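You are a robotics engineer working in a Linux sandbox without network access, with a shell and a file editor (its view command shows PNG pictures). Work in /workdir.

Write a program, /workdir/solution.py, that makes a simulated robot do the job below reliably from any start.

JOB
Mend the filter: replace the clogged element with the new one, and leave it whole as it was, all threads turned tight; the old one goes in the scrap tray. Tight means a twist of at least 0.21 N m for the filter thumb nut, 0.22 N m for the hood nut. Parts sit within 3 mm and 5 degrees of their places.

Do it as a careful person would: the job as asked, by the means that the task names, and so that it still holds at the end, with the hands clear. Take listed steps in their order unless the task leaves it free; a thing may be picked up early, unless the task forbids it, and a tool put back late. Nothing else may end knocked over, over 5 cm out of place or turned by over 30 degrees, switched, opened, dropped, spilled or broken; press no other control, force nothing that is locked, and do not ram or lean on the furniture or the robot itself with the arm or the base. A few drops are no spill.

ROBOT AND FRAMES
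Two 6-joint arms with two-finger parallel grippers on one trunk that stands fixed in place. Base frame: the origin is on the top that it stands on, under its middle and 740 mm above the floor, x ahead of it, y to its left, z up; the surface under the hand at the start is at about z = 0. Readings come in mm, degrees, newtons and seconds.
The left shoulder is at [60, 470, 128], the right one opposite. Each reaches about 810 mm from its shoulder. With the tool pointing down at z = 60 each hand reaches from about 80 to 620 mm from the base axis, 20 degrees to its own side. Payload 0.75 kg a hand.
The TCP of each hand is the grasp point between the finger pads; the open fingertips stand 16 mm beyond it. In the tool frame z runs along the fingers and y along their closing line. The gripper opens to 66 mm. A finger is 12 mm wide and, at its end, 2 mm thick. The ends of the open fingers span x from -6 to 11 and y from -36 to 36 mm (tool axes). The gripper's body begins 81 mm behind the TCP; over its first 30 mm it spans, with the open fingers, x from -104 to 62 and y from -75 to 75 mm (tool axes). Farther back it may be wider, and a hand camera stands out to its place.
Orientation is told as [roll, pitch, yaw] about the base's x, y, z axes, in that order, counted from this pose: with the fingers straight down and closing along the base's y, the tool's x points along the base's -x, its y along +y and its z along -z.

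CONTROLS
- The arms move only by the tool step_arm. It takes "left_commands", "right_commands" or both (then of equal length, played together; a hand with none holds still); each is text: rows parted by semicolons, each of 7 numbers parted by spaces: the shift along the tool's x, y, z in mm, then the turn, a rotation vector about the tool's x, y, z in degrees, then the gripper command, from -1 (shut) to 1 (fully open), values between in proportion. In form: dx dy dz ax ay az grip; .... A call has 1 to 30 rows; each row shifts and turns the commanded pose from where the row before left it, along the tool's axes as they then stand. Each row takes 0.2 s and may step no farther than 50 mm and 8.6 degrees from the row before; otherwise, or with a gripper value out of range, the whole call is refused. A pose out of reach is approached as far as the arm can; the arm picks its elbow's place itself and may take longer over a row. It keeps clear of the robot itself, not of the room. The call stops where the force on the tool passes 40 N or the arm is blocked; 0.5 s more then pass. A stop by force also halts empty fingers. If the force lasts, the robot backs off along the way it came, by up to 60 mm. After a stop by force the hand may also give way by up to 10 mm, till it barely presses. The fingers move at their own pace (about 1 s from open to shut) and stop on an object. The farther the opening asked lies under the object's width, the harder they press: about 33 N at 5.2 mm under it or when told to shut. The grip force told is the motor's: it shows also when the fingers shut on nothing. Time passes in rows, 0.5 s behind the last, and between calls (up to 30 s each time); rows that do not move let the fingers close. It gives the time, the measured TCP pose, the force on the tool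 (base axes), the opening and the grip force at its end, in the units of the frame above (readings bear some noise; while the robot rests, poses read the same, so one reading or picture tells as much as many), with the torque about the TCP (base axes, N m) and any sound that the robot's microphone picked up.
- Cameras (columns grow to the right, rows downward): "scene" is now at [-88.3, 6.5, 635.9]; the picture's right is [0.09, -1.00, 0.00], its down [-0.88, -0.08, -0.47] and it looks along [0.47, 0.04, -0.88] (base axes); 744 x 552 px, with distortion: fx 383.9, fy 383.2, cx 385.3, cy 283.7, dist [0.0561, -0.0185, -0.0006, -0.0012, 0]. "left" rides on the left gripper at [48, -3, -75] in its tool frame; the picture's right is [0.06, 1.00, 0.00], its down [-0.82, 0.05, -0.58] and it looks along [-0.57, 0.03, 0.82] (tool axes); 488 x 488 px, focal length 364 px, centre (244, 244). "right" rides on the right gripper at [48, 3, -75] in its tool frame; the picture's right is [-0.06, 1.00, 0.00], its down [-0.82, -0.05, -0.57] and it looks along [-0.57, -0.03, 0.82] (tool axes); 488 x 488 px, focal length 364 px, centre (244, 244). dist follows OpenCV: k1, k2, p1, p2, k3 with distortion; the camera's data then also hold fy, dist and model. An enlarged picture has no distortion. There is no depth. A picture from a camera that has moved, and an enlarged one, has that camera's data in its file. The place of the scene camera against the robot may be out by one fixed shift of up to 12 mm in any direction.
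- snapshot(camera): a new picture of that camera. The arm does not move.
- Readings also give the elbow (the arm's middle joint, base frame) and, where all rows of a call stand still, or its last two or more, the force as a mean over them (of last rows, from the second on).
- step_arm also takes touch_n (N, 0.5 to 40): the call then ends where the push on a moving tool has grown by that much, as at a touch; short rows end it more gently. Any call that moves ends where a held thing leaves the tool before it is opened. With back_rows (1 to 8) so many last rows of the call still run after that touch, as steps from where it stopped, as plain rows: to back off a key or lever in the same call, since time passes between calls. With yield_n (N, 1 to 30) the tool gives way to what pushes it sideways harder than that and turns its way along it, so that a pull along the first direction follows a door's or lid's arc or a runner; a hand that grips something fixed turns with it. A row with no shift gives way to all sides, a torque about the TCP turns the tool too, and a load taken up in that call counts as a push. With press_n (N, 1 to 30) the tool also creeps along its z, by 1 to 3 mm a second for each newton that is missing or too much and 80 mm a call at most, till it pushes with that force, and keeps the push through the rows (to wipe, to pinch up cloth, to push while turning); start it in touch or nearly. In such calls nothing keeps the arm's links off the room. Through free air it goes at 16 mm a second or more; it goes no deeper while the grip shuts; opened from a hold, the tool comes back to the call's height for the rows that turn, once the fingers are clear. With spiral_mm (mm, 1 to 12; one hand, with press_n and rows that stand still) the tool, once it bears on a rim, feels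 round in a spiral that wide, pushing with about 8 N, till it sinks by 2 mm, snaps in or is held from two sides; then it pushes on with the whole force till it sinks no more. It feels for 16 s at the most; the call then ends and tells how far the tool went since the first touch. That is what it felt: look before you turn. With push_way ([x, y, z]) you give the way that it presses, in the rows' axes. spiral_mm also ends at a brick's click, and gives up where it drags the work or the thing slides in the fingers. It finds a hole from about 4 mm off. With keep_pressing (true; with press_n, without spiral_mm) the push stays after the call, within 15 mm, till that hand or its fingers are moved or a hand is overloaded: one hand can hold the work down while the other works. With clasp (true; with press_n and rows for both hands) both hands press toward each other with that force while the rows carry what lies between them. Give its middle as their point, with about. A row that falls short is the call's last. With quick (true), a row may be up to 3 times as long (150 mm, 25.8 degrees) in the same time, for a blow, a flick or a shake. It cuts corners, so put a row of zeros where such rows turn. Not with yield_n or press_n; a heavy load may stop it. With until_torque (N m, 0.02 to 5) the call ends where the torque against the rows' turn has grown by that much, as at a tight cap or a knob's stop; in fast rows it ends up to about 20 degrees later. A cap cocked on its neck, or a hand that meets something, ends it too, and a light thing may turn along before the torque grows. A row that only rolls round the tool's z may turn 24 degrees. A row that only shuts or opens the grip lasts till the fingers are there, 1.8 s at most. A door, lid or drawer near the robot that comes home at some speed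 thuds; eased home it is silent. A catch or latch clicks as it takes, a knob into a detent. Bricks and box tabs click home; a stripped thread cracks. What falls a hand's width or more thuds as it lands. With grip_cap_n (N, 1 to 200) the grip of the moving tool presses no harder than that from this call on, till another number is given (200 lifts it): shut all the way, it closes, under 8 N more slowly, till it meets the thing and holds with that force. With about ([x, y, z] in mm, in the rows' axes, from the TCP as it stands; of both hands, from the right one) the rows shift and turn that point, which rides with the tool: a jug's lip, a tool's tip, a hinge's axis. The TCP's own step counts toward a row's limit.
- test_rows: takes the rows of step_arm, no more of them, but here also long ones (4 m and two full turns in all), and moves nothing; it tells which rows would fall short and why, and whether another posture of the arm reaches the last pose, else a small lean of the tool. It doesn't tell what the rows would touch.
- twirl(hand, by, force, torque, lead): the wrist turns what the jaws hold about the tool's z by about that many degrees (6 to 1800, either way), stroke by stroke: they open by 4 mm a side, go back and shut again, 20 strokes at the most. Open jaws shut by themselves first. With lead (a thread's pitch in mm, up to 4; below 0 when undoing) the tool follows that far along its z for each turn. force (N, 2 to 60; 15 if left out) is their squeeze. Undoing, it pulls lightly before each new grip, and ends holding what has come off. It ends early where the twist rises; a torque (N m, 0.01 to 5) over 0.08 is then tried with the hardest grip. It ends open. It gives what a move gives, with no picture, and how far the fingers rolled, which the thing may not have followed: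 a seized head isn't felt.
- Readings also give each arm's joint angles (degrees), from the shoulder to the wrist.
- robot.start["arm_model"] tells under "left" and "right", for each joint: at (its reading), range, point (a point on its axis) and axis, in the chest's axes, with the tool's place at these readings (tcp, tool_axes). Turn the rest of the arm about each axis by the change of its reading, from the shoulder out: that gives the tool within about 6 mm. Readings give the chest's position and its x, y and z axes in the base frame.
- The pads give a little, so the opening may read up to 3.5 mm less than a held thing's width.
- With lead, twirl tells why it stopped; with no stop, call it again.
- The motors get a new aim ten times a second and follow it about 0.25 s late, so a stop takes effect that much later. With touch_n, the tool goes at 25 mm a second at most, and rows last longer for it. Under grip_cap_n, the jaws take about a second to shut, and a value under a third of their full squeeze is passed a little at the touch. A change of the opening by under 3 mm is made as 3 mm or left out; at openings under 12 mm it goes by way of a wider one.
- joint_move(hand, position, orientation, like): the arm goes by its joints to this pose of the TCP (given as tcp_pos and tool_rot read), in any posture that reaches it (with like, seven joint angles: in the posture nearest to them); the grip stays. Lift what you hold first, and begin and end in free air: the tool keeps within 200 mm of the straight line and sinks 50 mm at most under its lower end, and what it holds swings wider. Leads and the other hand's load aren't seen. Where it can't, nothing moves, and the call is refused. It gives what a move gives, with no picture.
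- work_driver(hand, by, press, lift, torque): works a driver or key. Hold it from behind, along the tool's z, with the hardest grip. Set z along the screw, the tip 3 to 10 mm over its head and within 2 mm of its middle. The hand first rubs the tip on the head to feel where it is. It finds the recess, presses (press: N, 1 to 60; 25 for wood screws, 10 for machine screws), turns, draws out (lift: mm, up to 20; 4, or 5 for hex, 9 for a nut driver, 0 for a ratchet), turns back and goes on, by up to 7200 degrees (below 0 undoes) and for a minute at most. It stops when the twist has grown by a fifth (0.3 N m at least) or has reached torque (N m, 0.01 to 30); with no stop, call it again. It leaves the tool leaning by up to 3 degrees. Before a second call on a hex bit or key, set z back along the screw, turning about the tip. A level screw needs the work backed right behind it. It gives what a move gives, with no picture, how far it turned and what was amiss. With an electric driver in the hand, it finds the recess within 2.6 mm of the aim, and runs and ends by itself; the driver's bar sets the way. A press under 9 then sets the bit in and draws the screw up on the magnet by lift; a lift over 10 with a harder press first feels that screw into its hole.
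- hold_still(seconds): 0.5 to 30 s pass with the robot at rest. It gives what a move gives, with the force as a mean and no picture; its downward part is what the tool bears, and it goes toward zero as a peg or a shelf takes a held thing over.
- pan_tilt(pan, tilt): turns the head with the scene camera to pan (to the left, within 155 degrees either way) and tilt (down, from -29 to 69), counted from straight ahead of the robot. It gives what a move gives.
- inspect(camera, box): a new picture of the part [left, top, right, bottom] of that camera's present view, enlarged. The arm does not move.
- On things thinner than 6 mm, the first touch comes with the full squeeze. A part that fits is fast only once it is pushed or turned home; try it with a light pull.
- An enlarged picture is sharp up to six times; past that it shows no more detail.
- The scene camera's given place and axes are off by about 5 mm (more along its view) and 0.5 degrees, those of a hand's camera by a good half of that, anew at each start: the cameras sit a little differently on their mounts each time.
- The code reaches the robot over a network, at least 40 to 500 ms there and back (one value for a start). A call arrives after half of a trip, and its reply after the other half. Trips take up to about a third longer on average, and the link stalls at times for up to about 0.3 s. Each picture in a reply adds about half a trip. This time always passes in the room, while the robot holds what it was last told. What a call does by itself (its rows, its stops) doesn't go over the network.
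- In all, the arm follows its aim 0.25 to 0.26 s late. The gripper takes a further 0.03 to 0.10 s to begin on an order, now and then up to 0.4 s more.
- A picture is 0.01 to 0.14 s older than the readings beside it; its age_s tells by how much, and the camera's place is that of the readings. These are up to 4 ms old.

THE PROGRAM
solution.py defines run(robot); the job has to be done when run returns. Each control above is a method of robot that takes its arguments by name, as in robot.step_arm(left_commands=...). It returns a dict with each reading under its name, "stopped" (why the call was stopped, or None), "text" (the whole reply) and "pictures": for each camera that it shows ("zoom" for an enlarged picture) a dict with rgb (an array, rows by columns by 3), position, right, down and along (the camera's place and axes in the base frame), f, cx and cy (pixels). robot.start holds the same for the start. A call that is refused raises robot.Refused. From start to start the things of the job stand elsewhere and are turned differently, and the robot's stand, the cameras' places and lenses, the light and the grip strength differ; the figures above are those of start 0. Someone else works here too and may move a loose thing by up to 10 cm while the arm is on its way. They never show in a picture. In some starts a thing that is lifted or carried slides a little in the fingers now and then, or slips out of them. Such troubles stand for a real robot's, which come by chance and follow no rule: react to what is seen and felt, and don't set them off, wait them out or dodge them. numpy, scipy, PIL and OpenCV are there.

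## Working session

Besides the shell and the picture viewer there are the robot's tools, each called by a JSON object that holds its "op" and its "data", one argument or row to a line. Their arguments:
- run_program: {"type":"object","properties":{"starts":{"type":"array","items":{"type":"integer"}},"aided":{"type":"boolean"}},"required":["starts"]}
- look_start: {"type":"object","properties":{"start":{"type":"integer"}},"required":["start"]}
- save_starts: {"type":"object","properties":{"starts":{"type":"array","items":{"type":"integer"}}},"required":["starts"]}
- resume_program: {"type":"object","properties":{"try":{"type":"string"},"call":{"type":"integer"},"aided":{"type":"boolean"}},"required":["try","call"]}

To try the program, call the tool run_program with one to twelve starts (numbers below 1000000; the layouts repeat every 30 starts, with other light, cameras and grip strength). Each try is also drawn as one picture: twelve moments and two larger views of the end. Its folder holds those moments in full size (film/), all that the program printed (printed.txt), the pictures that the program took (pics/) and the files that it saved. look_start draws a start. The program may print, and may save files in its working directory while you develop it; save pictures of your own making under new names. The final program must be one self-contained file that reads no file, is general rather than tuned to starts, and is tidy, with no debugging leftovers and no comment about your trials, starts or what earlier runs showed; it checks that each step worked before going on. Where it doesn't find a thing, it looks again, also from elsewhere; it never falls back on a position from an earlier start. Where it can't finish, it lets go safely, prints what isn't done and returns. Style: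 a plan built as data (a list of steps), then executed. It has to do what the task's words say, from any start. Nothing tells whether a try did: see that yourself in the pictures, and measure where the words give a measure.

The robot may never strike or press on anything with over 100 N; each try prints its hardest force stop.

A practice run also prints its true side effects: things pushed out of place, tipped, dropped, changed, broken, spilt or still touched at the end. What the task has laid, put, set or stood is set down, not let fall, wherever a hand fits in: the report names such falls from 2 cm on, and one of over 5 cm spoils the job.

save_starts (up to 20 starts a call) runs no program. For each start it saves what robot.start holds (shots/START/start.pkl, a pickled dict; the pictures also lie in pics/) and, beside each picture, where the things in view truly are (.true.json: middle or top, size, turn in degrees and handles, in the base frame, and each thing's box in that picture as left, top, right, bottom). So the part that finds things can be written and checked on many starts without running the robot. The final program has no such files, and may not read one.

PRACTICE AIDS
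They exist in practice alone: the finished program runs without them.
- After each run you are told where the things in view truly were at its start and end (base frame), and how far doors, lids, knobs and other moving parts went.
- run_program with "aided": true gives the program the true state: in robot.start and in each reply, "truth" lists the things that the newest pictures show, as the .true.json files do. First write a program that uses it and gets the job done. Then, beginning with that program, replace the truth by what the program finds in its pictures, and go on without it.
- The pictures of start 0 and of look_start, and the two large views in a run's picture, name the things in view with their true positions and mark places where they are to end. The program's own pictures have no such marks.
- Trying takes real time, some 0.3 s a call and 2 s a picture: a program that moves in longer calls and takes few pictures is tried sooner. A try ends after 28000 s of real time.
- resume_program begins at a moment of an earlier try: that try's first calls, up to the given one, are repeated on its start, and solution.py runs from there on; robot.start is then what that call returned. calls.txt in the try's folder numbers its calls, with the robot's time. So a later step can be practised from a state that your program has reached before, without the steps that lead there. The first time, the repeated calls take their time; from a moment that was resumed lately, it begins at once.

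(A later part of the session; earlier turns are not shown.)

```bash
cd /workdir/dev && cat src/3_vision.py
```

```text
# ---------------------------------------------------------------- seeing

class View:
    """A picture with its camera. The mask tells which pixels show the room, not the fingers."""

    def __init__(self, picture, frame=None):
        self.picture, self.rgb = picture, np.asarray(picture["rgb"], np.float32)
        self.frame = camera_frame(picture) if frame is None else frame
        self.focal = np.array([picture["f"], picture.get("fy", picture["f"])], float)
        self.centre = np.array([picture["cx"], picture["cy"]], float) - 0.5
        self.distortion = np.array(picture.get("dist", np.zeros(5)), float)
        self.smooth = cv2.GaussianBlur(self.rgb, (0, 0), 0.7)
        self.mask = np.zeros(self.rgb.shape[:2], np.uint8)
        self.mask[3:-3, 3:-3] = 1
        self.slopes = {}

    def project(self, points, frame=None):
        frame = self.frame if frame is None else frame
        local = (points - frame[:3, 3]) @ frame[:3, :3]
        flat = local[..., :2] / np.maximum(local[..., 2:], 1.0)
        if self.distortion.any():
            square = np.minimum((flat ** 2).sum(-1, keepdims=True), 3.0)
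            flat = flat * (1 + square * (self.distortion[0] + square * self.distortion[1]))
        return flat * self.focal + self.centre

    def ground(self, pixels, height=0.0):
        """The points at this height that the pixels show."""
        matrix = np.array([[self.focal[0], 0, self.centre[0]], [0, self.focal[1], self.centre[1]], [0, 0, 1]])
        flat = cv2.undistortPoints(np.reshape(pixels, (-1, 1, 2)).astype(float), matrix, self.distortion)[:, 0]
        rays = np.c_[flat, np.ones(len(flat))] @ self.frame[:3, :3].T
        return self.frame[:3, 3] + rays * (height - self.frame[2, 3]) / np.minimum(rays[:, 2:], -0.05)

    def across(self, points, tangents):
        """Pixels of edge points, and the unit vectors across the edge there."""
        pixels = self.project(points)
        along = self.project(points + 0.1 * tangents) - pixels
        along /= norm(along, axis=-1, keepdims=True) + 1e-12
        return pixels, np.stack([-along[..., 1], along[..., 0]], -1)

    def cells(self, pixels):
        rows, columns = self.mask.shape
        whole = np.rint(pixels).astype(int)
        return np.clip(whole[..., 1], 0, rows - 1), np.clip(whole[..., 0], 0, columns - 1)

    def shows(self, pixels):
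        return self.mask[self.cells(pixels)] > 0

    def scale_at(self, point):
        """Pixels a millimetre."""
        return self.focal[0] / max((point - self.frame[:3, 3]) @ self.frame[:3, 2], 20.0)

    def slope(self, blur):
        """Per pixel: strength of the edge times (cos, sin) of twice its normal's angle."""
        if blur not in self.slopes:
            image = cv2.GaussianBlur(np.log(self.rgb + 25), (0, 0), blur)
            dx, dy = (cv2.Sobel(image, -1, *order) * blur / 8 for order in ((1, 0), (0, 1)))
            field = np.stack([(dx * dx - dy * dy).mean(2), 2 * (dx * dy).mean(2)], -1)
            size = norm(field, axis=2, keepdims=True) + 1e-12
            self.slopes[blur] = field / size * np.minimum(np.sqrt(size) / 0.05, 1) * self.mask[..., None]
        return self.slopes[blur]

    def nearest_edges(self, pixels, normals, reach):
        """How far along each normal the picture's edge lies, and whether there is one."""
        steps = np.arange(-np.ceil(reach) - 1, np.ceil(reach) + 1.1, 0.5)
        sideways = normals[:, ::-1] * [1, -1]
        profile = 0
        for aside in (-1.2, 0, 1.2):
            spots = ((pixels + aside * sideways)[:, None] + normals[:, None] * steps[:, None]).astype(np.float32)
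            profile = profile + cv2.remap(self.smooth, spots, None, cv2.INTER_LINEAR, borderMode=cv2.BORDER_REPLICATE) / 3
        jump = norm(profile[:, 2:] - profile[:, :-2], axis=2)
        before, here, after = jump[:, :-2], jump[:, 1:-1], jump[:, 2:]
        contrast = here / (profile[:, 2:-2].mean(2) + 25)
        merit = np.minimum(contrast, 0.2) * ((here >= before) & (here > after)) * np.exp(-(steps[2:-2] / reach) ** 2)
        best = np.arange(len(pixels)), merit.argmax(1)
        fine = (before - after)[best] / np.minimum((before + after - 2 * here)[best], -1e-6)
        return steps[2:-2][best[1]] + np.clip(fine, -1, 1) / 4, (merit[best] > 0) & (contrast[best] > 0.04)


def camera_frame(picture):
    left, _, right = np.linalg.svd(np.array([picture["right"], picture["down"], picture["along"]], float).T)
    return pose(picture["position"], left @ right)


def edge_points(shape, eye, gap):
    """Points on a shape's edges and outline as seen from the eye, about gap apart, and their tangents."""
    points, tangents = [], []
    lines, rings = list(shape.lines), list(shape.rings)
    for radius, foot, top in shape.tiers:
        rings += [(radius, foot), (radius, top)] if top - foot > 2 else [(radius, top)]
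        if top - foot > 4:
            half = np.degrees(np.arccos(min(radius / max(norm(eye[:2]), 1e-6), 1.0)))
            for side in (-half, half):
                rim = spin(2, bearing(eye) + side)[:, 0] * radius
                lines.append((rim + foot * UP, rim + top * UP))
    for radius, z in rings:
        angle = np.linspace(0, 2 * np.pi, max(int(2 * np.pi * radius / gap), 12), endpoint=False)
        points.append(np.stack([radius * np.cos(angle), radius * np.sin(angle), z + 0 * angle], 1))
        tangents.append(np.stack([-np.sin(angle), np.cos(angle), 0 * angle], 1))
    for start, end in lines:
        way = np.subtract(end, start)
        shares = np.linspace(0, 1, max(int(norm(way) / gap), 2) + 2)[1:-1, None]
        points.append(start + shares * way)
        tangents.append(np.tile(way / norm(way), (len(shares), 1)))
    return np.vstack(points), np.vstack(tangents)


def hidden(points, eye, things):
    """Which points lie behind or within one of the things, each a (shape, frame)."""
    covered = np.zeros(len(points), bool)
    for shape, frame in things:
        back = inv(frame)
        start = carried(back, eye)
        rays = carried(back, points) - start + 1e-9
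        square, dot = (rays[:, :2] ** 2).sum(1), rays[:, :2] @ start[:2]
        for radius, foot, top in shape.tiers:
            root = dot ** 2 - square * (start[:2] @ start[:2] - (radius - 0.3) ** 2)
            half = np.sqrt(np.maximum(root, 0))
            ends = (np.array([[foot - 0.01], [top - 0.2]]) - start[2]) / rays[:, 2]
            enter = np.maximum(np.maximum((-dot - half) / square, ends.min(0)), 0)
            leave = np.minimum(np.minimum((-dot + half) / square, ends.max(0)), 1)
            covered |= (root > 0) & (enter < leave - 0.002)
    return covered


def visible_edges(view, things, others=(), gap=2.5):
    """The edge points of the things that neither they nor the others hide, with their tangents."""
    eye = view.frame[:3, 3]
    points, tangents = [], []
    for shape, frame in things:
        own, along = edge_points(shape, carried(inv(frame), eye), gap)
        points.append(carried(frame, own))
        tangents.append(along @ frame[:3, :3].T)
    points, tangents = np.vstack(points), np.vstack(tangents)
    seen = ~hidden(points, eye, list(things) + list(others))
    return points[seen], tangents[seen]


def best_shift(view, points, tangents, shifts, grid):
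    """Of the shifts, which lie grid apart, the one that lays the edges best on the picture's."""
    middle = shifts.mean(0)
    if not len(points):
        return middle
    _, normals = view.across(points + middle, tangents)
    doubled = np.stack([normals[:, 0] ** 2 - normals[:, 1] ** 2, 2 * normals[:, 0] * normals[:, 1]], -1)
    blur = max(round(0.6 * grid * view.scale_at(points.mean(0) + middle) * 2) / 2, 1.0)
    cells = view.cells(view.project(points + shifts[:, None]))
    counted = np.maximum(view.mask[cells].sum(1), 0.6 * len(points))
    scores = (view.slope(blur)[cells] * doubled).sum((1, 2)) / counted
    return shifts[scores.argmax()]


def lattice(reach, grid):
    """Shifts up to reach = (x, y, z) either way."""
    steps = [np.arange(-(r // grid), r // grid + 1) * grid for r in reach]
    return np.stack(np.meshgrid(*steps), -1).reshape(-1, 3).astype(float)


@dataclass
class Match:
    """Edge points of a model and the lines in a picture on which they were found."""
    view: View
    points: np.ndarray
    spots: np.ndarray
    normals: np.ndarray
    sought: int

    def misses(self, move=np.eye(4), camera=None):
        return ((self.view.project(carried(move, self.points), camera) - self.spots) * self.normals).sum(1)

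    def share(self, move=np.eye(4), camera=None):
        """How many of the edge points sought lie on an edge of the picture."""
        slack = max(0.25 * self.view.scale_at(self.points.mean(0)), 0.9) if len(self.points) else 0
        return np.sum(np.abs(self.misses(move, camera)) < slack) / max(self.sought, 40)


def match_edges(view, points, tangents, reach):
    pixels, normals = view.across(points, tangents)
    shown = view.shows(pixels)
    if not shown.any():
        return Match(view, points[:0], pixels[:0], normals[:0], 0)
    points, pixels, normals = points[shown], pixels[shown], normals[shown]
    off, found = view.nearest_edges(pixels, normals, reach)
    return Match(view, points[found], (pixels + normals * off[:, None])[found], normals[found], len(points))


def solve(misses, start, doubt, noise, expected=0.0):
    """Robust fit of values to misses, in pixels, which count less beyond noise.

    The values are expected with the covariance `doubt`. Gives them and their new covariance.
    """
    values, known = np.array(start, float), inv(doubt)
    for _ in range(4):
        now = misses(values)
        slopes = np.stack([(misses(values + step) - now) * 1e3 for step in np.eye(len(values)) * 1e-3], 1)
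        weights = 1 / (1 + (now / noise) ** 2) / (3 * noise) ** 2
        doubt = inv(slopes.T * weights @ slopes + known)
        values -= doubt @ (slopes.T * weights @ now + known @ (values - expected))
    return values, doubt


def spread(*sizes):
    """Covariance of independent values of these likely sizes."""
    return np.diag(np.square(np.hstack(sizes)))


def guesses(doubt, count):
    """No change, and then changes of the sizes that the doubt allows."""
    return np.random.default_rng(0).multivariate_normal(np.zeros(len(doubt)), doubt, count) * (np.arange(count) > 0)[:, None]


def locate(view, things, reach, leeway, others=(), grid=1.5):
    """Search within reach = (x, y, z) of where the things are thought to be, and fit them as one, within the leeway.

    Gives the move and the share of their edges that the picture bears out.
    """
    shape, frame = things[0]
    pivot = pose(carried(frame, UP * shape.height / 2))

    def move(change):
        return nudged(pivot, change) @ inv(pivot)

    def edges(change, gap):
        return visible_edges(view, [(shape, move(change) @ frame) for shape, frame in things], others, gap)

    best = np.eye(4), 0.0
    for change in guesses(spread(leeway), 8):
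        change[:3] += best_shift(view, *edges(change, 3.5), lattice(reach, grid), grid)
        expected = np.r_[change[:3] * np.sign(reach), STILL]
        for near in (4, 3, 2, 1.5, 1.5):
            match, undo = match_edges(view, *edges(change, 2.5), near), inv(move(change))
            change, _ = solve(lambda x: match.misses(move(x) @ undo), change, spread(leeway), near / 4, expected)
        best = max(best, (move(change), match.share(move(change) @ undo)), key=lambda result: result[1])
        if best[1] > 0.85:
            break
    return best


def finger_corners(width, side):
    """In the tool frame: the tip's far and near inner corners, its near outer one, and points up two edges."""
    corners = np.array([(-1.95, 0, 16.5), (7.65, 0.1, 16.5), (7.65, 1.95, 16.5), (12.7, 12.7, -8), (-22.5, 5.7, -40)])
    return (corners + [0, width / 2, 0]) * [1, side, 1]


def mask_fingers(view, tool, width):
    for side in (1, -1):
        far, near, outer, back, inner = finger_corners(width, side)
        outline = [far, near, outer, outer + 2.2 * (back - outer), (0, side * (width / 2 + 30), -55), far + 1.4 * (inner - far)]
        polygon = np.rint(view.project(carried(tool, outline))).astype(np.int32)
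        cv2.fillPoly(view.mask, [polygon], 0)
        cv2.polylines(view.mask, [polygon], True, 0, 7)


def camera_on_tool(picture, given, width):
    """Where a hand camera truly sits on its tool, found from the fingers in its picture."""
    view, edges = View(picture, given), []
    for side in (1, -1):
        far, near, outer, back, inner = finger_corners(width, side)
        edges += [(near, far), (outer, back), (far, inner)]
    points, tangents = edge_points(Shape("fingers", lines=tuple(edges)), UP, 1.2)
    start = np.r_[-best_shift(view, points, tangents, lattice((10, 10, 10), 1.0), 1.0), STILL]
    change = start
    for reach in (5, 3, 2, 1.5):
        view.frame = nudged(given, change)
        match = match_edges(view, points, tangents, reach)
        change, _ = solve(lambda x: match.misses(camera=nudged(given, x)), change, spread([3] * 3, [0.25] * 3), reach / 4)
    return nudged(given, change), match.share(camera=nudged(given, change))
```

```bash
cd /workdir/dev && cat src/4_arm.py
```

```text
# ---------------------------------------------------------------- the arms

UPPER_ARM, FOREARM, HAND, ELBOW_CRANK = 305.85, 300.0, 199.7, 11.23
FLANGE = spin(1, 90)
LOWEST = np.array([-170, -95, 30, -170, 15, -168])          # joint angles that moves keep within
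HIGHEST = np.array([170, 66, 170, 170, 122, 168])
STIFFNESS = np.array([1.3, 2.3, 3.2, 0.4, 1.3, 0.15])       # N m a degree
FINE = np.array([0.11, 0.11, 0.15, 0.28, 0.28, 1.0])        # degrees that move the tool by about 1 mm
FULL_OPENING = 66.0
GAIN = 0.8
LAG = 5.5                                                   # so far behind its command, the tool has met something


class Arm:
    """One arm, moved in joint angles with its sag and friction made up for.

    A joint rests anywhere within a band round its command. `way` tells for each joint at which
    end of the band (-1 to 1) it is being pulled, and `aim` where the command is reckoned to stand.
    `errors`, six joint offsets and a shift, lead from the readings to the true pose.
    """

    def __init__(self, robot, side):
        self.robot, self.side = robot, side
        self.mirror = 1 if side == "right" else -1
        self.shoulder = np.array([60.0, -470.0 * self.mirror, 128.0])
        self.errors, self.doubt = np.zeros(9), spread([0.7, 0.7, 0.7, 1.7, 1.7, 1.7], [12, 12, 5])
        self.way, self.slack = np.zeros(6), np.ones(6)
        self.opening = FULL_OPENING
        self.held, self.grip, self.lean = None, pose(), 0       # the part in the fingers; the tool's pose in its frame
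        self.read(robot.start)
        self.given_mount = inv(self.forward(self.joints)) @ camera_frame(robot.start["pictures"][side])
        self.mount = self.given_mount
        self.resync()

    # kinematics

    def links(self, joints):
        """Points on and directions of the six axes, and the tool's pose."""
        waist = spin(2, self.mirror * joints[0])
        elbow = self.shoulder + waist @ spin(1, joints[1] + ELBOW_CRANK)[:, 2] * UPPER_ARM
        forearm = waist @ spin(1, joints[1] + joints[2] - 90)
        wrist = elbow + forearm[:, 0] * FOREARM
        rolled = forearm @ spin(0, self.mirror * joints[3])
        hand = rolled @ spin(1, joints[4])
        tool = pose(wrist + hand[:, 0] * HAND, hand @ spin(0, self.mirror * joints[5]) @ FLANGE)
        axes = [self.mirror * UP, waist[:, 1], waist[:, 1], self.mirror * forearm[:, 0], rolled[:, 1], self.mirror * hand[:, 0]]
        return np.array([self.shoulder, self.shoulder, elbow, wrist, wrist, wrist]), np.array(axes), tool

    def forward(self, joints):
        return self.links(joints)[2]

    def inverse(self, tool):
        wrist = tool[:3, 3] - tool[:3, 2] * HAND - self.shoulder
        bend = np.arccos(np.clip((wrist @ wrist - UPPER_ARM ** 2 - FOREARM ** 2) / (2 * UPPER_ARM * FOREARM), -1, 1))
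        slant = np.arctan2(norm(wrist[:2]), wrist[2]) - np.arctan2(FOREARM * np.sin(bend), UPPER_ARM + FOREARM * np.cos(bend))
        bend, slant = np.degrees([bend, slant])
        rest = (spin(2, bearing(wrist)) @ spin(1, slant + bend - 90)).T @ tool[:3, :3] @ FLANGE.T
        return np.array([self.mirror * bearing(wrist), slant - ELBOW_CRANK, bend + ELBOW_CRANK,
                         self.mirror * bearing([-rest[2, 0], rest[1, 0]]), tilt_of(rest[::-1, ::-1]),
                         self.mirror * bearing([rest[0, 2], rest[0, 1]])])

    def tool_at(self, joints, errors=None):
        errors = self.errors if errors is None else errors
        return shifted(self.forward(joints + errors[:6]), errors[6:9])

    def joints_for(self, tool):
        return self.inverse(shifted(tool, -self.errors[6:])) - self.errors[:6]

    def reaches(self, tool):
        joints = self.joints_for(tool)
        return bool(np.all(joints > LOWEST) and np.all(joints < HIGHEST))

    def heading_to(self, place):
        return bearing(np.asarray(place)[:2] - self.shoulder[:2])

    def aimed_at(self, target, distance, heading, lean):
        """The tool's pose from which its camera looks at the target."""
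        camera = pose(axes=tool_axes(heading, lean)) @ self.mount
        return pose(target - carried(camera, distance * UP), tool_axes(heading, lean))

    @property
    def tool(self):
        return self.tool_at(self.joints)

    @property
    def load(self):
        """The frame of the held part."""
        return self.tool @ inv(self.grip)

    def grips(self, part):
        return self.opening == 0 and -5 < self.width - part.width < 2

    @property
    def twist(self):
        """The torque against a clockwise turn of the hand."""
        return -self.torque @ self.tool[:3, 2]

    # sag and friction

    def give(self, joints, force):
        """How far the command has to lead each joint for the tool to push with this force."""
        points, axes, tool = self.links(joints)
        return np.cross(axes, tool[:3, 3] - points) @ force / 1000 / STIFFNESS

    def band(self, joints):
        """The middle and the half width of each joint's band."""
        points, _, tool = self.links(joints)
        out = [norm(p[:2] - self.shoulder[:2]) / 1000 for p in (points[2], points[3], tool[:3, 3])]
        moment = 8.8 * out[0] * np.sign(joints[1] + ELBOW_CRANK) + 8.8 * out[1] + 2.6 * out[2]
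        middle = np.array([0, -0.19 * moment, -0.4, 0, 0, 0]) + self.give(joints, (self.held.weight if self.held else 0) * UP)
        return middle, self.slack * [0.23, 0.58 + 0.08 * moment, 0.46, 0.2, 0.25, 0.2]

    def lead(self, joints, way):
        middle, half = self.band(joints)
        return middle + way * half

    def strain(self):
        """How far the command stands from the middle of each band, by the motors' torques in free air."""
        points, axes, _ = self.links(self.joints)
        torques = np.r_[np.cross(axes[:3], points[3] - points[:3]) @ self.force / 1000, axes[3:] @ self.torque]
        return ([0, 0.8, 0, 0, 0, 0] - torques) / STIFFNESS

    def resync(self):
        """Work out the standing command anew, after the robot has changed it."""
        self.way = np.clip(self.strain() / self.band(self.joints)[1], -1, 1)
        self.aim = self.joints + self.lead(self.joints, 0) + self.strain()

    def learn(self, moving):
        """Correct the reckoning in free air. Joints that have just been moving rest at the end of their band."""
        middle, half = self.band(self.joints)
        error = self.joints + middle + self.strain() - self.aim
        self.aim = self.aim + error * (0.3 if np.abs(error).max() < 2 else 1)
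        self.slack = np.clip(self.slack * (1 + 0.08 * moving * (self.strain() * self.way / half - 1)), 0.5, 1.6)

    # talking to the robot

    def read(self, reply):
        place, angles = reply[self.side + "_tcp_pos"], reply[self.side + "_tool_rot"]
        self.joints = self.inverse(pose(place, Rotation.from_euler("xyz", angles, degrees=True).as_matrix() @ FINGERS_DOWN))
        self.force = np.array(reply[self.side + "_ft_force"], float)
        self.torque = np.array(reply[self.side + "_wrist_torque"], float)
        self.width = reply[self.side + "_gripper_width"]
        self.stopped = reply["stopped"]

    def play(self, rows, **options):
        """Run rows of (shift, turn, opening). Tells whether they all ran."""
        for first in range(0, len(rows), 30):
            text = "; ".join(" ".join(f"{v:.4f}" for v in (*shift, *turn, 2 * opening / FULL_OPENING - 1))
                             for shift, turn, opening in rows[first:first + 30])
            self.read(self.robot.step_arm(**{self.side + "_commands": text}, **options))
            if self.stopped:
                self.resync()
                return False
        return True

    def rows_to(self, aims):
        """Rows that take the command through these joint angles."""
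        rows, last = [], self.forward(self.aim)
        for self.aim in aims:
            start, end = last, self.forward(self.aim)
            step = inv(start) @ end
            count = int(max(norm(step[:3, 3]) / 48, norm(turn_of(step[:3, :3])) / 8.4)) + 1
            for k in range(count):
                here = between(start, end, (k + 1) / count)
                step, last = inv(last) @ here, here
                rows.append((step[:3, 3], turn_of(step[:3, :3]), self.opening))
        return rows

    def rows_to_relax(self):
        """Rows that put the command in the middle of the bands, where the arm neither pushes nor creeps."""
        self.way = np.zeros(6)
        return self.rows_to([self.joints + self.lead(self.joints, self.way)])

    def rows_to_grip(self, opening):
        self.opening = float(np.clip(opening, 0, FULL_OPENING))
        return [(STILL, STILL, self.opening)] * 3

    def rows_to_roll(self, degrees, pace=23.0):
        """Rows that turn the hand about its own axis, clockwise as seen from the wrist."""
        count = int(abs(degrees) / pace) + 1
        self.aim = self.aim + np.eye(6)[5] * self.mirror * degrees
        return [(STILL, UP * degrees / count, self.opening)] * count

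    def wait(self, seconds):
        self.read(self.robot.hold_still(seconds=seconds))
        self.resync()

    def relax(self):
        self.play(self.rows_to_relax())

    def shut(self):
        self.play(self.rows_to_grip(0))

    def release(self, opening=FULL_OPENING, roll=0.0):
        rows = self.rows_to_relax() + self.rows_to_grip(self.opening)[:2] + self.rows_to_grip(opening)
        self.play(rows + (self.rows_to_roll(roll) if roll else []))

    def follow(self, path, **options):
        """Lead the joints through the path, taking up their slack first. Tells whether all rows ran."""
        aims, last = [], self.joints
        for k, joints in enumerate(path):
            ahead = path[min(k + 2, len(path) - 1)] - last
            self.way = np.where(np.abs(ahead) > 0.3 * FINE, np.sign(ahead), self.way)
            if k == 0:
                aims.append(last + self.lead(last, 0.8 * self.way))
            aims.append(joints + self.lead(joints, self.way))
            last = joints
        return self.play(self.rows_to(aims), **options)

    def travel(self, path):
        """Follow the path through free air."""
        before = self.joints
        if not self.follow(path):
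            raise Trouble(f"the {self.side} arm was stopped ({self.stopped})")
        self.learn((self.joints - before) * self.way > 0.5)

    def sweep(self, corners, pace):
        """Joint angles along the way by the joints through these poses, about pace a row at most."""
        path, last = [], self.joints
        for joints in map(self.joints_for, corners):
            length = np.abs((joints - last) * [8, 8, 8, 5, 5, 4]).max()
            if length > 1:
                path += [last + (joints - last) * share for share in eased(length, pace)]
            last = joints
        return path or [last]

    def line(self, goal, pace):
        """Joint angles along the straight way to the goal, pace a row at most, eased at both ends."""
        start = self.tool
        length = max(norm(goal[:3, 3] - start[:3, 3]), 2 * norm(turn_of(goal[:3, :3] @ start[:3, :3].T)))
        return [self.joints_for(between(start, goal, share)) for share in eased(length, pace)]

    def miss(self, goal):
        """The shift and the turn that lead from the tool to the goal."""
        tool = self.tool
        return np.r_[goal[:3, 3] - tool[:3, 3], turn_of(goal[:3, :3] @ tool[:3, :3].T)]

    def close_in(self, goal, within=(0.7, 1.2)):
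        """Creep up on a near goal, to within so much (sideways, up or down).

        The shoulder has by far the most slack, so the other joints make up for its small misses.
        A joint that turns round takes up less than its slack, so as not to overshoot.
        """
        unit = np.array([within[0], within[0], within[1], within[0], within[0], 3.0])
        for _ in range(8):
            before, miss = self.joints, self.miss(goal) / unit
            if np.abs(miss).max() < 1:
                break
            points, axes, tool = self.links(before + self.errors[:6])
            effect = np.c_[np.radians(np.cross(axes, tool[:3, 3] - points)), axes].T / unit[:, None]
            steps = [np.linalg.lstsq(effect * used, miss, rcond=None)[0] for used in ([1, 0, 1, 1, 1, 1], [1] * 6)]
            step = steps[int(np.abs(miss - effect @ steps[0]).max() > 0.7)]
            step[norm(effect, axis=0) * np.abs(step) < 0.3] = 0
            turning = (step != 0) & (np.sign(step) != self.way)
            self.way = np.where(turning, np.sign(step), self.way)
            if not self.play(self.rows_to([GAIN * step + np.where(turning, before + self.lead(before, 0.8 * self.way), self.aim)])):
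                raise Trouble(f"the {self.side} arm was stopped ({self.stopped})")
            self.learn((self.joints - before) * self.way > 0.4 * FINE)

    def go(self, goal, pace=8.0, within=(0.7, 1.2)):
        """Go straight to the goal through free air."""
        if np.abs(self.miss(goal)).max() > 4:
            self.travel(self.line(goal, pace))
        self.close_in(goal, within)

    def feel(self, goal, pace=5.0, start=None):
        """Go toward the goal by short steps till something holds the tool back. Tells whether it does."""
        start = self.tool if start is None else start
        way = goal[:3, 3] - start[:3, 3]
        length, gone, last = norm(way), 0.0, self.joints
        while gone < length:
            behind = gone - (self.tool[:3, 3] - start[:3, 3]) @ way / length
            if behind > LAG or behind > 2.5 and -self.force @ way / length > 22:
                return True
            gone = min(gone + max(pace - max(behind, 0), 2), length)
            joints = self.joints_for(between(start, goal, gone / length))
            self.way = np.where(np.abs(joints - last) > 0.2 * FINE, np.sign(joints - last), self.way)
            if not self.play(self.rows_to([q + self.lead(q, self.way) for q in ((last + joints) / 2, joints)])):
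                return True
            last = joints
        return self.miss(goal)[:3] @ way / length > LAG

    def look(self):
        picture = self.robot.snapshot(camera=self.side)["pictures"][self.side]
        self.joints = self.inverse(camera_frame(picture) @ inv(self.given_mount))
        view = View(picture, self.tool @ self.mount)
        mask_fingers(view, self.tool, self.width)
        return view

    def calibrate(self, view, things, others, reach, least):
        """Correct the arm's errors by a fresh picture of things whose place is known.

        Gives the share of their edges that the picture bears out; under `least` nothing changes.
        """
        def camera(x):
            return nudged(self.tool_at(self.joints, x) @ self.mount, x[9:])

        expected, doubt = np.r_[self.errors, np.zeros(6)], spread([0.05] * 6, [0.6] * 3, [0.3] * 3, [0.15] * 3)
        doubt[:9, :9] += self.doubt
        fits = []
        for values in expected + guesses(doubt, 4 + reach // 3):
            view.frame = camera(values)
            values[6:9] -= best_shift(view, *visible_edges(view, things, others, 3.5), lattice((reach, reach, 0), 1.5), 1.5)
            for near in (8, 5, 3, 2, 1.5, 1.5):
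                view.frame = camera(values)
                match = match_edges(view, *visible_edges(view, things, others), near)
                values, left = solve(lambda x: match.misses(camera=camera(x)), values, doubt, near / 4, expected)
            fits.append((match.share(camera=camera(values)), values, left))
        share, values, left = max(fits, key=lambda fit: fit[0])
        if share >= least:
            self.errors, self.doubt = values[:9], left[:9, :9]
        view.frame = camera(values if share >= least else expected)
        return share


def eased(length, pace):
    """Shares of a way, one a row, starting and ending gently."""
    rising, step = [], min(1.5, pace)
    while 2 * sum(rising) < length:
        rising.append(step)
        step = min(2 * step, pace)
    steps = np.array(rising + rising[::-1] if length > 1.5 else [1.0])
    return np.cumsum(steps) / steps.sum()
```

```bash
cd /workdir/dev && cat src/5_bench.py
```

```text
# ---------------------------------------------------------------- the bench

TABLE_MIDDLE, TABLE_REACH = np.array([290.0, 0, 0]), (360, 700)
ROOM = 25.0                     # that a travelling hand keeps from things
HOVER = 55.0                    # from so high above a grip the hand looks at a part
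PATCH = np.array([point for point in lattice((1, 1, 0), 0.25) if norm(point) <= 1])


class Overview:
    """A view's pixels sorted by colour into bare table, the red of the tray, and the rest."""

    def __init__(self, view):
        self.view = view
        red, green, blue = np.moveaxis(np.log(cv2.GaussianBlur(view.rgb, (0, 0), 1.3) + 10), 2, 0)
        tone = np.stack([blue - red, green - (red + blue) / 2, green], -1)
        tone -= self.table_tone(tone)
        self.pale = tone[..., 0]
        self.bare = (np.abs(self.pale) < 0.06) & (np.abs(tone[..., 1]) < 0.04) & (tone[..., 2] > -0.55)
        self.red = (self.pale < -0.4) & (tone[..., 1] < -0.2)

    def table_tone(self, tone):
        """The table's colour, which changes slowly over the picture."""
        down, right = np.indices(tone.shape[:2]) / 250 - 1
        terms = np.stack([right ** 0, right, down, right * down, right ** 2, down ** 2], -1)
        pixels = self.view.project(TABLE_MIDDLE + lattice((280, 480, 0), 8))
        cells = self.view.cells(pixels[self.view.shows(pixels)])
        tone, near = tone[cells], terms[cells]
        factors = np.outer(np.eye(6)[0], np.median(tone, 0))
        for _ in range(4):
            misses = tone - near @ factors
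            weights = np.exp(-np.square(misses / [0.04, 0.03, 0.3]).sum(1))
            factors += np.linalg.solve(near.T * weights @ near + 5 * np.eye(6), near.T * weights @ misses)
        return terms @ factors

    def at(self, image, points):
        return image[self.view.cells(self.view.project(points))]

    def best_frame(self, score, points, places, headings):
        """The standing frame whose points, given in its own axes, score best, and that score."""
        scores = np.array([score(points @ spin(2, heading).T + places[:, None, None]) for heading in headings])
        weights = np.exp((scores - scores.max()) / 0.01)
        best = weights.sum(1).argmax()
        return standing(np.average(places, 0, weights[best]), headings[best]), scores.max()

    def filter(self):
        """Where the filter's plate and column show with bare table round them."""
        rim = np.array([point for point in lattice((40, 56, 0), 8) if point[0] == -40 or abs(point[1]) == 56])
        column = np.linspace(20 * UP, 150 * UP, len(rim))

        def score(points):
            bare = self.at(self.bare, points).mean(2)
            return (1 - bare[:, 0]) * (1 - bare[:, 1]) * bare[:, 2] * (1 - self.at(self.red, points).mean((1, 2))) ** 4

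        return self.best_frame(score, np.array([rim + 6 * UP, column, rim * 1.45]), TABLE_MIDDLE + lattice((250, 400, 0), 6), [0])

    def leaflet(self):
        """Where the sheet's foot and sides show paler than the table beside them."""
        def rim(inset):
            slant = np.array([0.5, 0, 0.866])
            foot = [inset * slant + [0, y, 0] for y in range(-200, 201, 20)]
            return foot + [up * slant + [0, side * (210 - inset), 0] for up in range(20, 160, 20) for side in (-1, 1)]

        def score(points):
            pale = self.at(self.pale, points)
            return (np.clip((pale[:, 0] - pale[:, 1]) / 0.08, 0, 1) * (np.abs(pale[:, 1]) < 0.08)).mean(1)

        rough, _ = self.best_frame(score, np.array([rim(16), rim(-16)]), [500, 0, 0] + lattice((250, 450, 0), 14), range(-44, 45, 4))
        return self.best_frame(score, np.array([rim(5), rim(-5)]), rough[:3, 3] + lattice((24, 24, 0), 3), bearing(rough[:, 0]) + np.arange(-5, 6))

    def tray(self):
        """Where the tray's rim shows red with no red beside it."""
        rim = np.array([point for point in lattice((60, 45, 0), 15) if abs(point[0]) == 60 or abs(point[1]) == 45])
        pixels = np.argwhere(self.red & (self.view.mask > 0))[:, ::-1]
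        if len(pixels) < 50:
            return pose(), 0.0

        def score(points):
            red, shown = self.at(self.red, points), self.at(self.view.mask, points) > 0
            share = (red * shown).sum(2) / np.maximum(shown.sum(2), 0.5 * len(rim))
            return share[:, 0] - share[:, 1]

        middle = np.median(self.view.ground(pixels, 20), 0) * [1, 1, 0]
        rims = np.array([rim * [1.05, 1.07, 0], rim * [1.35, 1.47, 0]]) + 28 * UP
        return self.best_frame(score, rims, middle + lattice((64, 64, 0), 4), range(0, 180, 5))

    def covered(self, things, margin=5):
        """The pixels in which these things, each a (shape, frame), may show."""
        image = np.zeros_like(self.view.mask)
        for shape, frame in things:
            corners = cv2.convexHull(np.rint(self.view.project(carried(frame, shape.hull))).astype(np.int32))
            cv2.fillConvexPoly(image, corners, 1)
        return cv2.dilate(image, np.ones((margin, margin))) > 0

    def shows_warm(self, shape, frame):
        """Whether a thing standing there is yellow or brown."""
        return np.mean(((self.pale < -0.3) & ~self.red)[self.covered([(shape, frame)], 1)]) > 0.15

    def strays(self, known):
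        """Pixels of small things on the table other than the known ones."""
        view = self.view
        solid = np.uint8(~self.bare & ~self.red & ~self.covered(known)) & view.mask
        solid = cv2.morphologyEx(cv2.morphologyEx(solid, cv2.MORPH_CLOSE, np.ones((3, 3))), cv2.MORPH_OPEN, np.ones((5, 5)))
        _, _, sizes, pixels = cv2.connectedComponentsWithStats(solid)
        return [pixel for pixel, place, area in zip(pixels, view.ground(pixels), sizes[:, cv2.CC_STAT_AREA])
                if 14 < np.sqrt(area) / view.scale_at(place) < 140 and np.all(np.abs(place - TABLE_MIDDLE)[:2] < TABLE_REACH)]


def hand_balls(opening):
    """Balls (x, y, z, radius) in the tool frame that cover the hand; the first four are the fingers' ends."""
    fingers = [(x, side * (opening / 2 + y), z, radius)
               for x, y, z, radius in ((2, 2, 12, 5), (0, 8, -10, 11), (-3, 14, -42, 20)) for side in (1, -1)]
    rail = [(0, y, -95, 28) for y in (-55, -20, 20, 55)]
    return np.array(fingers + rail + [(-45, 0, -100, 34), (-78, 0, -100, 34), (42, 0, -90, 30), (0, 0, -140, 45), (0, 0, -200, 45)], float)


class Bench:
    """What stands where, as far as it has been seen or done."""

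    def __init__(self):
        self.overview = self.filter = self.tray = self.leaflet = None
        self.stack = {part: part.seat for part in AS_FOUND}         # the parts on the rod, and their heights
        self.loose = {}                                             # the parts off it, and their frames

    def on_rod(self, height, heading=0.0):
        return standing(self.filter[:3, 3] + height * UP, heading)

    def filter_parts(self):
        """The things that make up the filter: those that show, and those under the hood."""
        things = [(BASE, self.filter)] + [(part, self.on_rod(height)) for part, height in self.stack.items()]
        under = [thing for thing in things[1:] if HOOD in self.stack and thing[0] not in (HOOD, HOOD_NUT)]
        return [thing for thing in things if all(thing is not other for other in under)], under

    @property
    def top(self):
        return max([ROD_TOP] + [height + part.height for part, height in self.stack.items()])

    def ground_under(self, place):
        """The point of the table or of the tray's floor under a place."""
        in_tray = self.tray is not None and TRAY.gaps(carried(inv(self.tray), [(*place[:2], 15)]))[0] < 0
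        return np.r_[place[:2], TRAY_FLOOR * in_tray]

    def fixtures(self):
        """All but the loose parts, each a (shape, frame)."""
        robot = [(POLE, pose()), (PLINTH, pose((60, 470, 0))), (PLINTH, pose((60, -470, 0)))]
        if self.filter is None:
            return robot
        column = Shape("filter", ((40, 0, self.top),), BASE.block)
        return robot + [thing for thing in ((column, self.filter), (TRAY, self.tray), (LEAFLET, self.leaflet)) if thing[1] is not None]

    def things(self, but=()):
        return [thing for thing in self.fixtures() + list(self.loose.items()) if thing[0] not in but]

    def clearance(self, tools, opening, load=(), but=()):
        """How near the hand and the points of its load come to anything at these poses."""
        balls = np.vstack([hand_balls(opening)] + [np.r_[point, 0] for point in load])
        centres, radii = np.array([carried(tool, balls[:, :3]) for tool in tools]), balls[:, 3]
        gaps = [shape.gaps(carried(inv(frame), centres.reshape(-1, 3))).reshape(len(tools), -1) for shape, frame in self.things(but)]
        body = slice(6, len(hand_balls(opening)))
        return min((np.min(gaps, 0) - radii).min(), (centres[:, body, 2] - radii[body]).min())

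    def route(self, arm, goal):
        """Poses that lead the arm clear of everything to the goal: low if it can, else higher and drawn in."""
        load = carried(inv(arm.grip), arm.held.hull) if arm.held else ()
        ends, routes = (arm.tool, goal), []
        wanted = min(ROOM, self.clearance(ends, arm.width, load) - 3)
        for inward, rise in product((0, 50, 120), range(0, 300, 25)):
            height = min(end[2, 3] for end in ends) + rise
            corners = [shifted(end, max(height - end[2, 3], 0) * UP - inward * spin(2, arm.heading_to(end[:3, 3]))[:, 0]) for end in ends]
            if all(map(arm.reaches, corners[int(rise + inward == 0):])):
                path = arm.sweep(corners + [goal], 12)
                routes.append((self.clearance([arm.tool_at(joints) for joints in path], arm.width, load), corners + [goal]))
                if routes[-1][0] >= wanted:
                    break
        gap, corners = max(routes, key=lambda route: route[0], default=(-np.inf, None))
        if gap < min(wanted, 3):
            raise Trouble(f"the {arm.side} arm has no free way")
        return corners

    def stance(self, arm, part, place, grip):
        """The best heading for the arm to take or leave a part at this place, and its merit; under 0 there is none."""
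        merits = {}
        for aside in (0, 25, -25, 50, -50, 75, -75, 100, -100):
            heading = arm.heading_to(place) + aside
            tools = [standing(place + rise * UP, heading) @ grip for rise in (0, 25, HOVER)]
            if all(map(arm.reaches, tools)):
                gap = self.clearance(tools, opening_for(part), but=(part, TRAY) if place[2] else (part,))
                merits[heading] = min(gap - 3, 25) * (1 - abs(aside) / 300)
        return max(merits.items(), key=lambda pair: pair[1], default=(0.0, -1.0))

    def free_places(self, arm, part):
        """Places for a part on bare table, in plain view and well apart from other things, the handiest first."""
        places = TABLE_MIDDLE + lattice((220, 600, 0), 15)
        patch = np.vstack([part.hull, PATCH * (part.radius + 18)])
        free = self.overview.bare & ~self.overview.covered(self.things([part]))
        cost = 2000 * (1 - self.overview.at(free, places[:, None] + patch).mean(1))
        for shape, frame in self.things([part]):
            apart = 110 if HOOD in (part, shape) else 75 if shape.height > 100 else 45
            cost += 20 * np.maximum(apart + part.radius - shape.gaps(carried(inv(frame), places + 5 * UP)), 0)
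        out = norm(places[:, :2] - arm.shoulder[:2], axis=1)
        cost += 5 * np.maximum(np.abs(out - 340) - 90, 0) + norm(places - self.filter[:3, 3], axis=1) * (-0.3 if part is HOOD else 1)
        return places[np.argsort(cost)[:150]]


def opening_for(part):
    return min(part.width + 22, FULL_OPENING)
```

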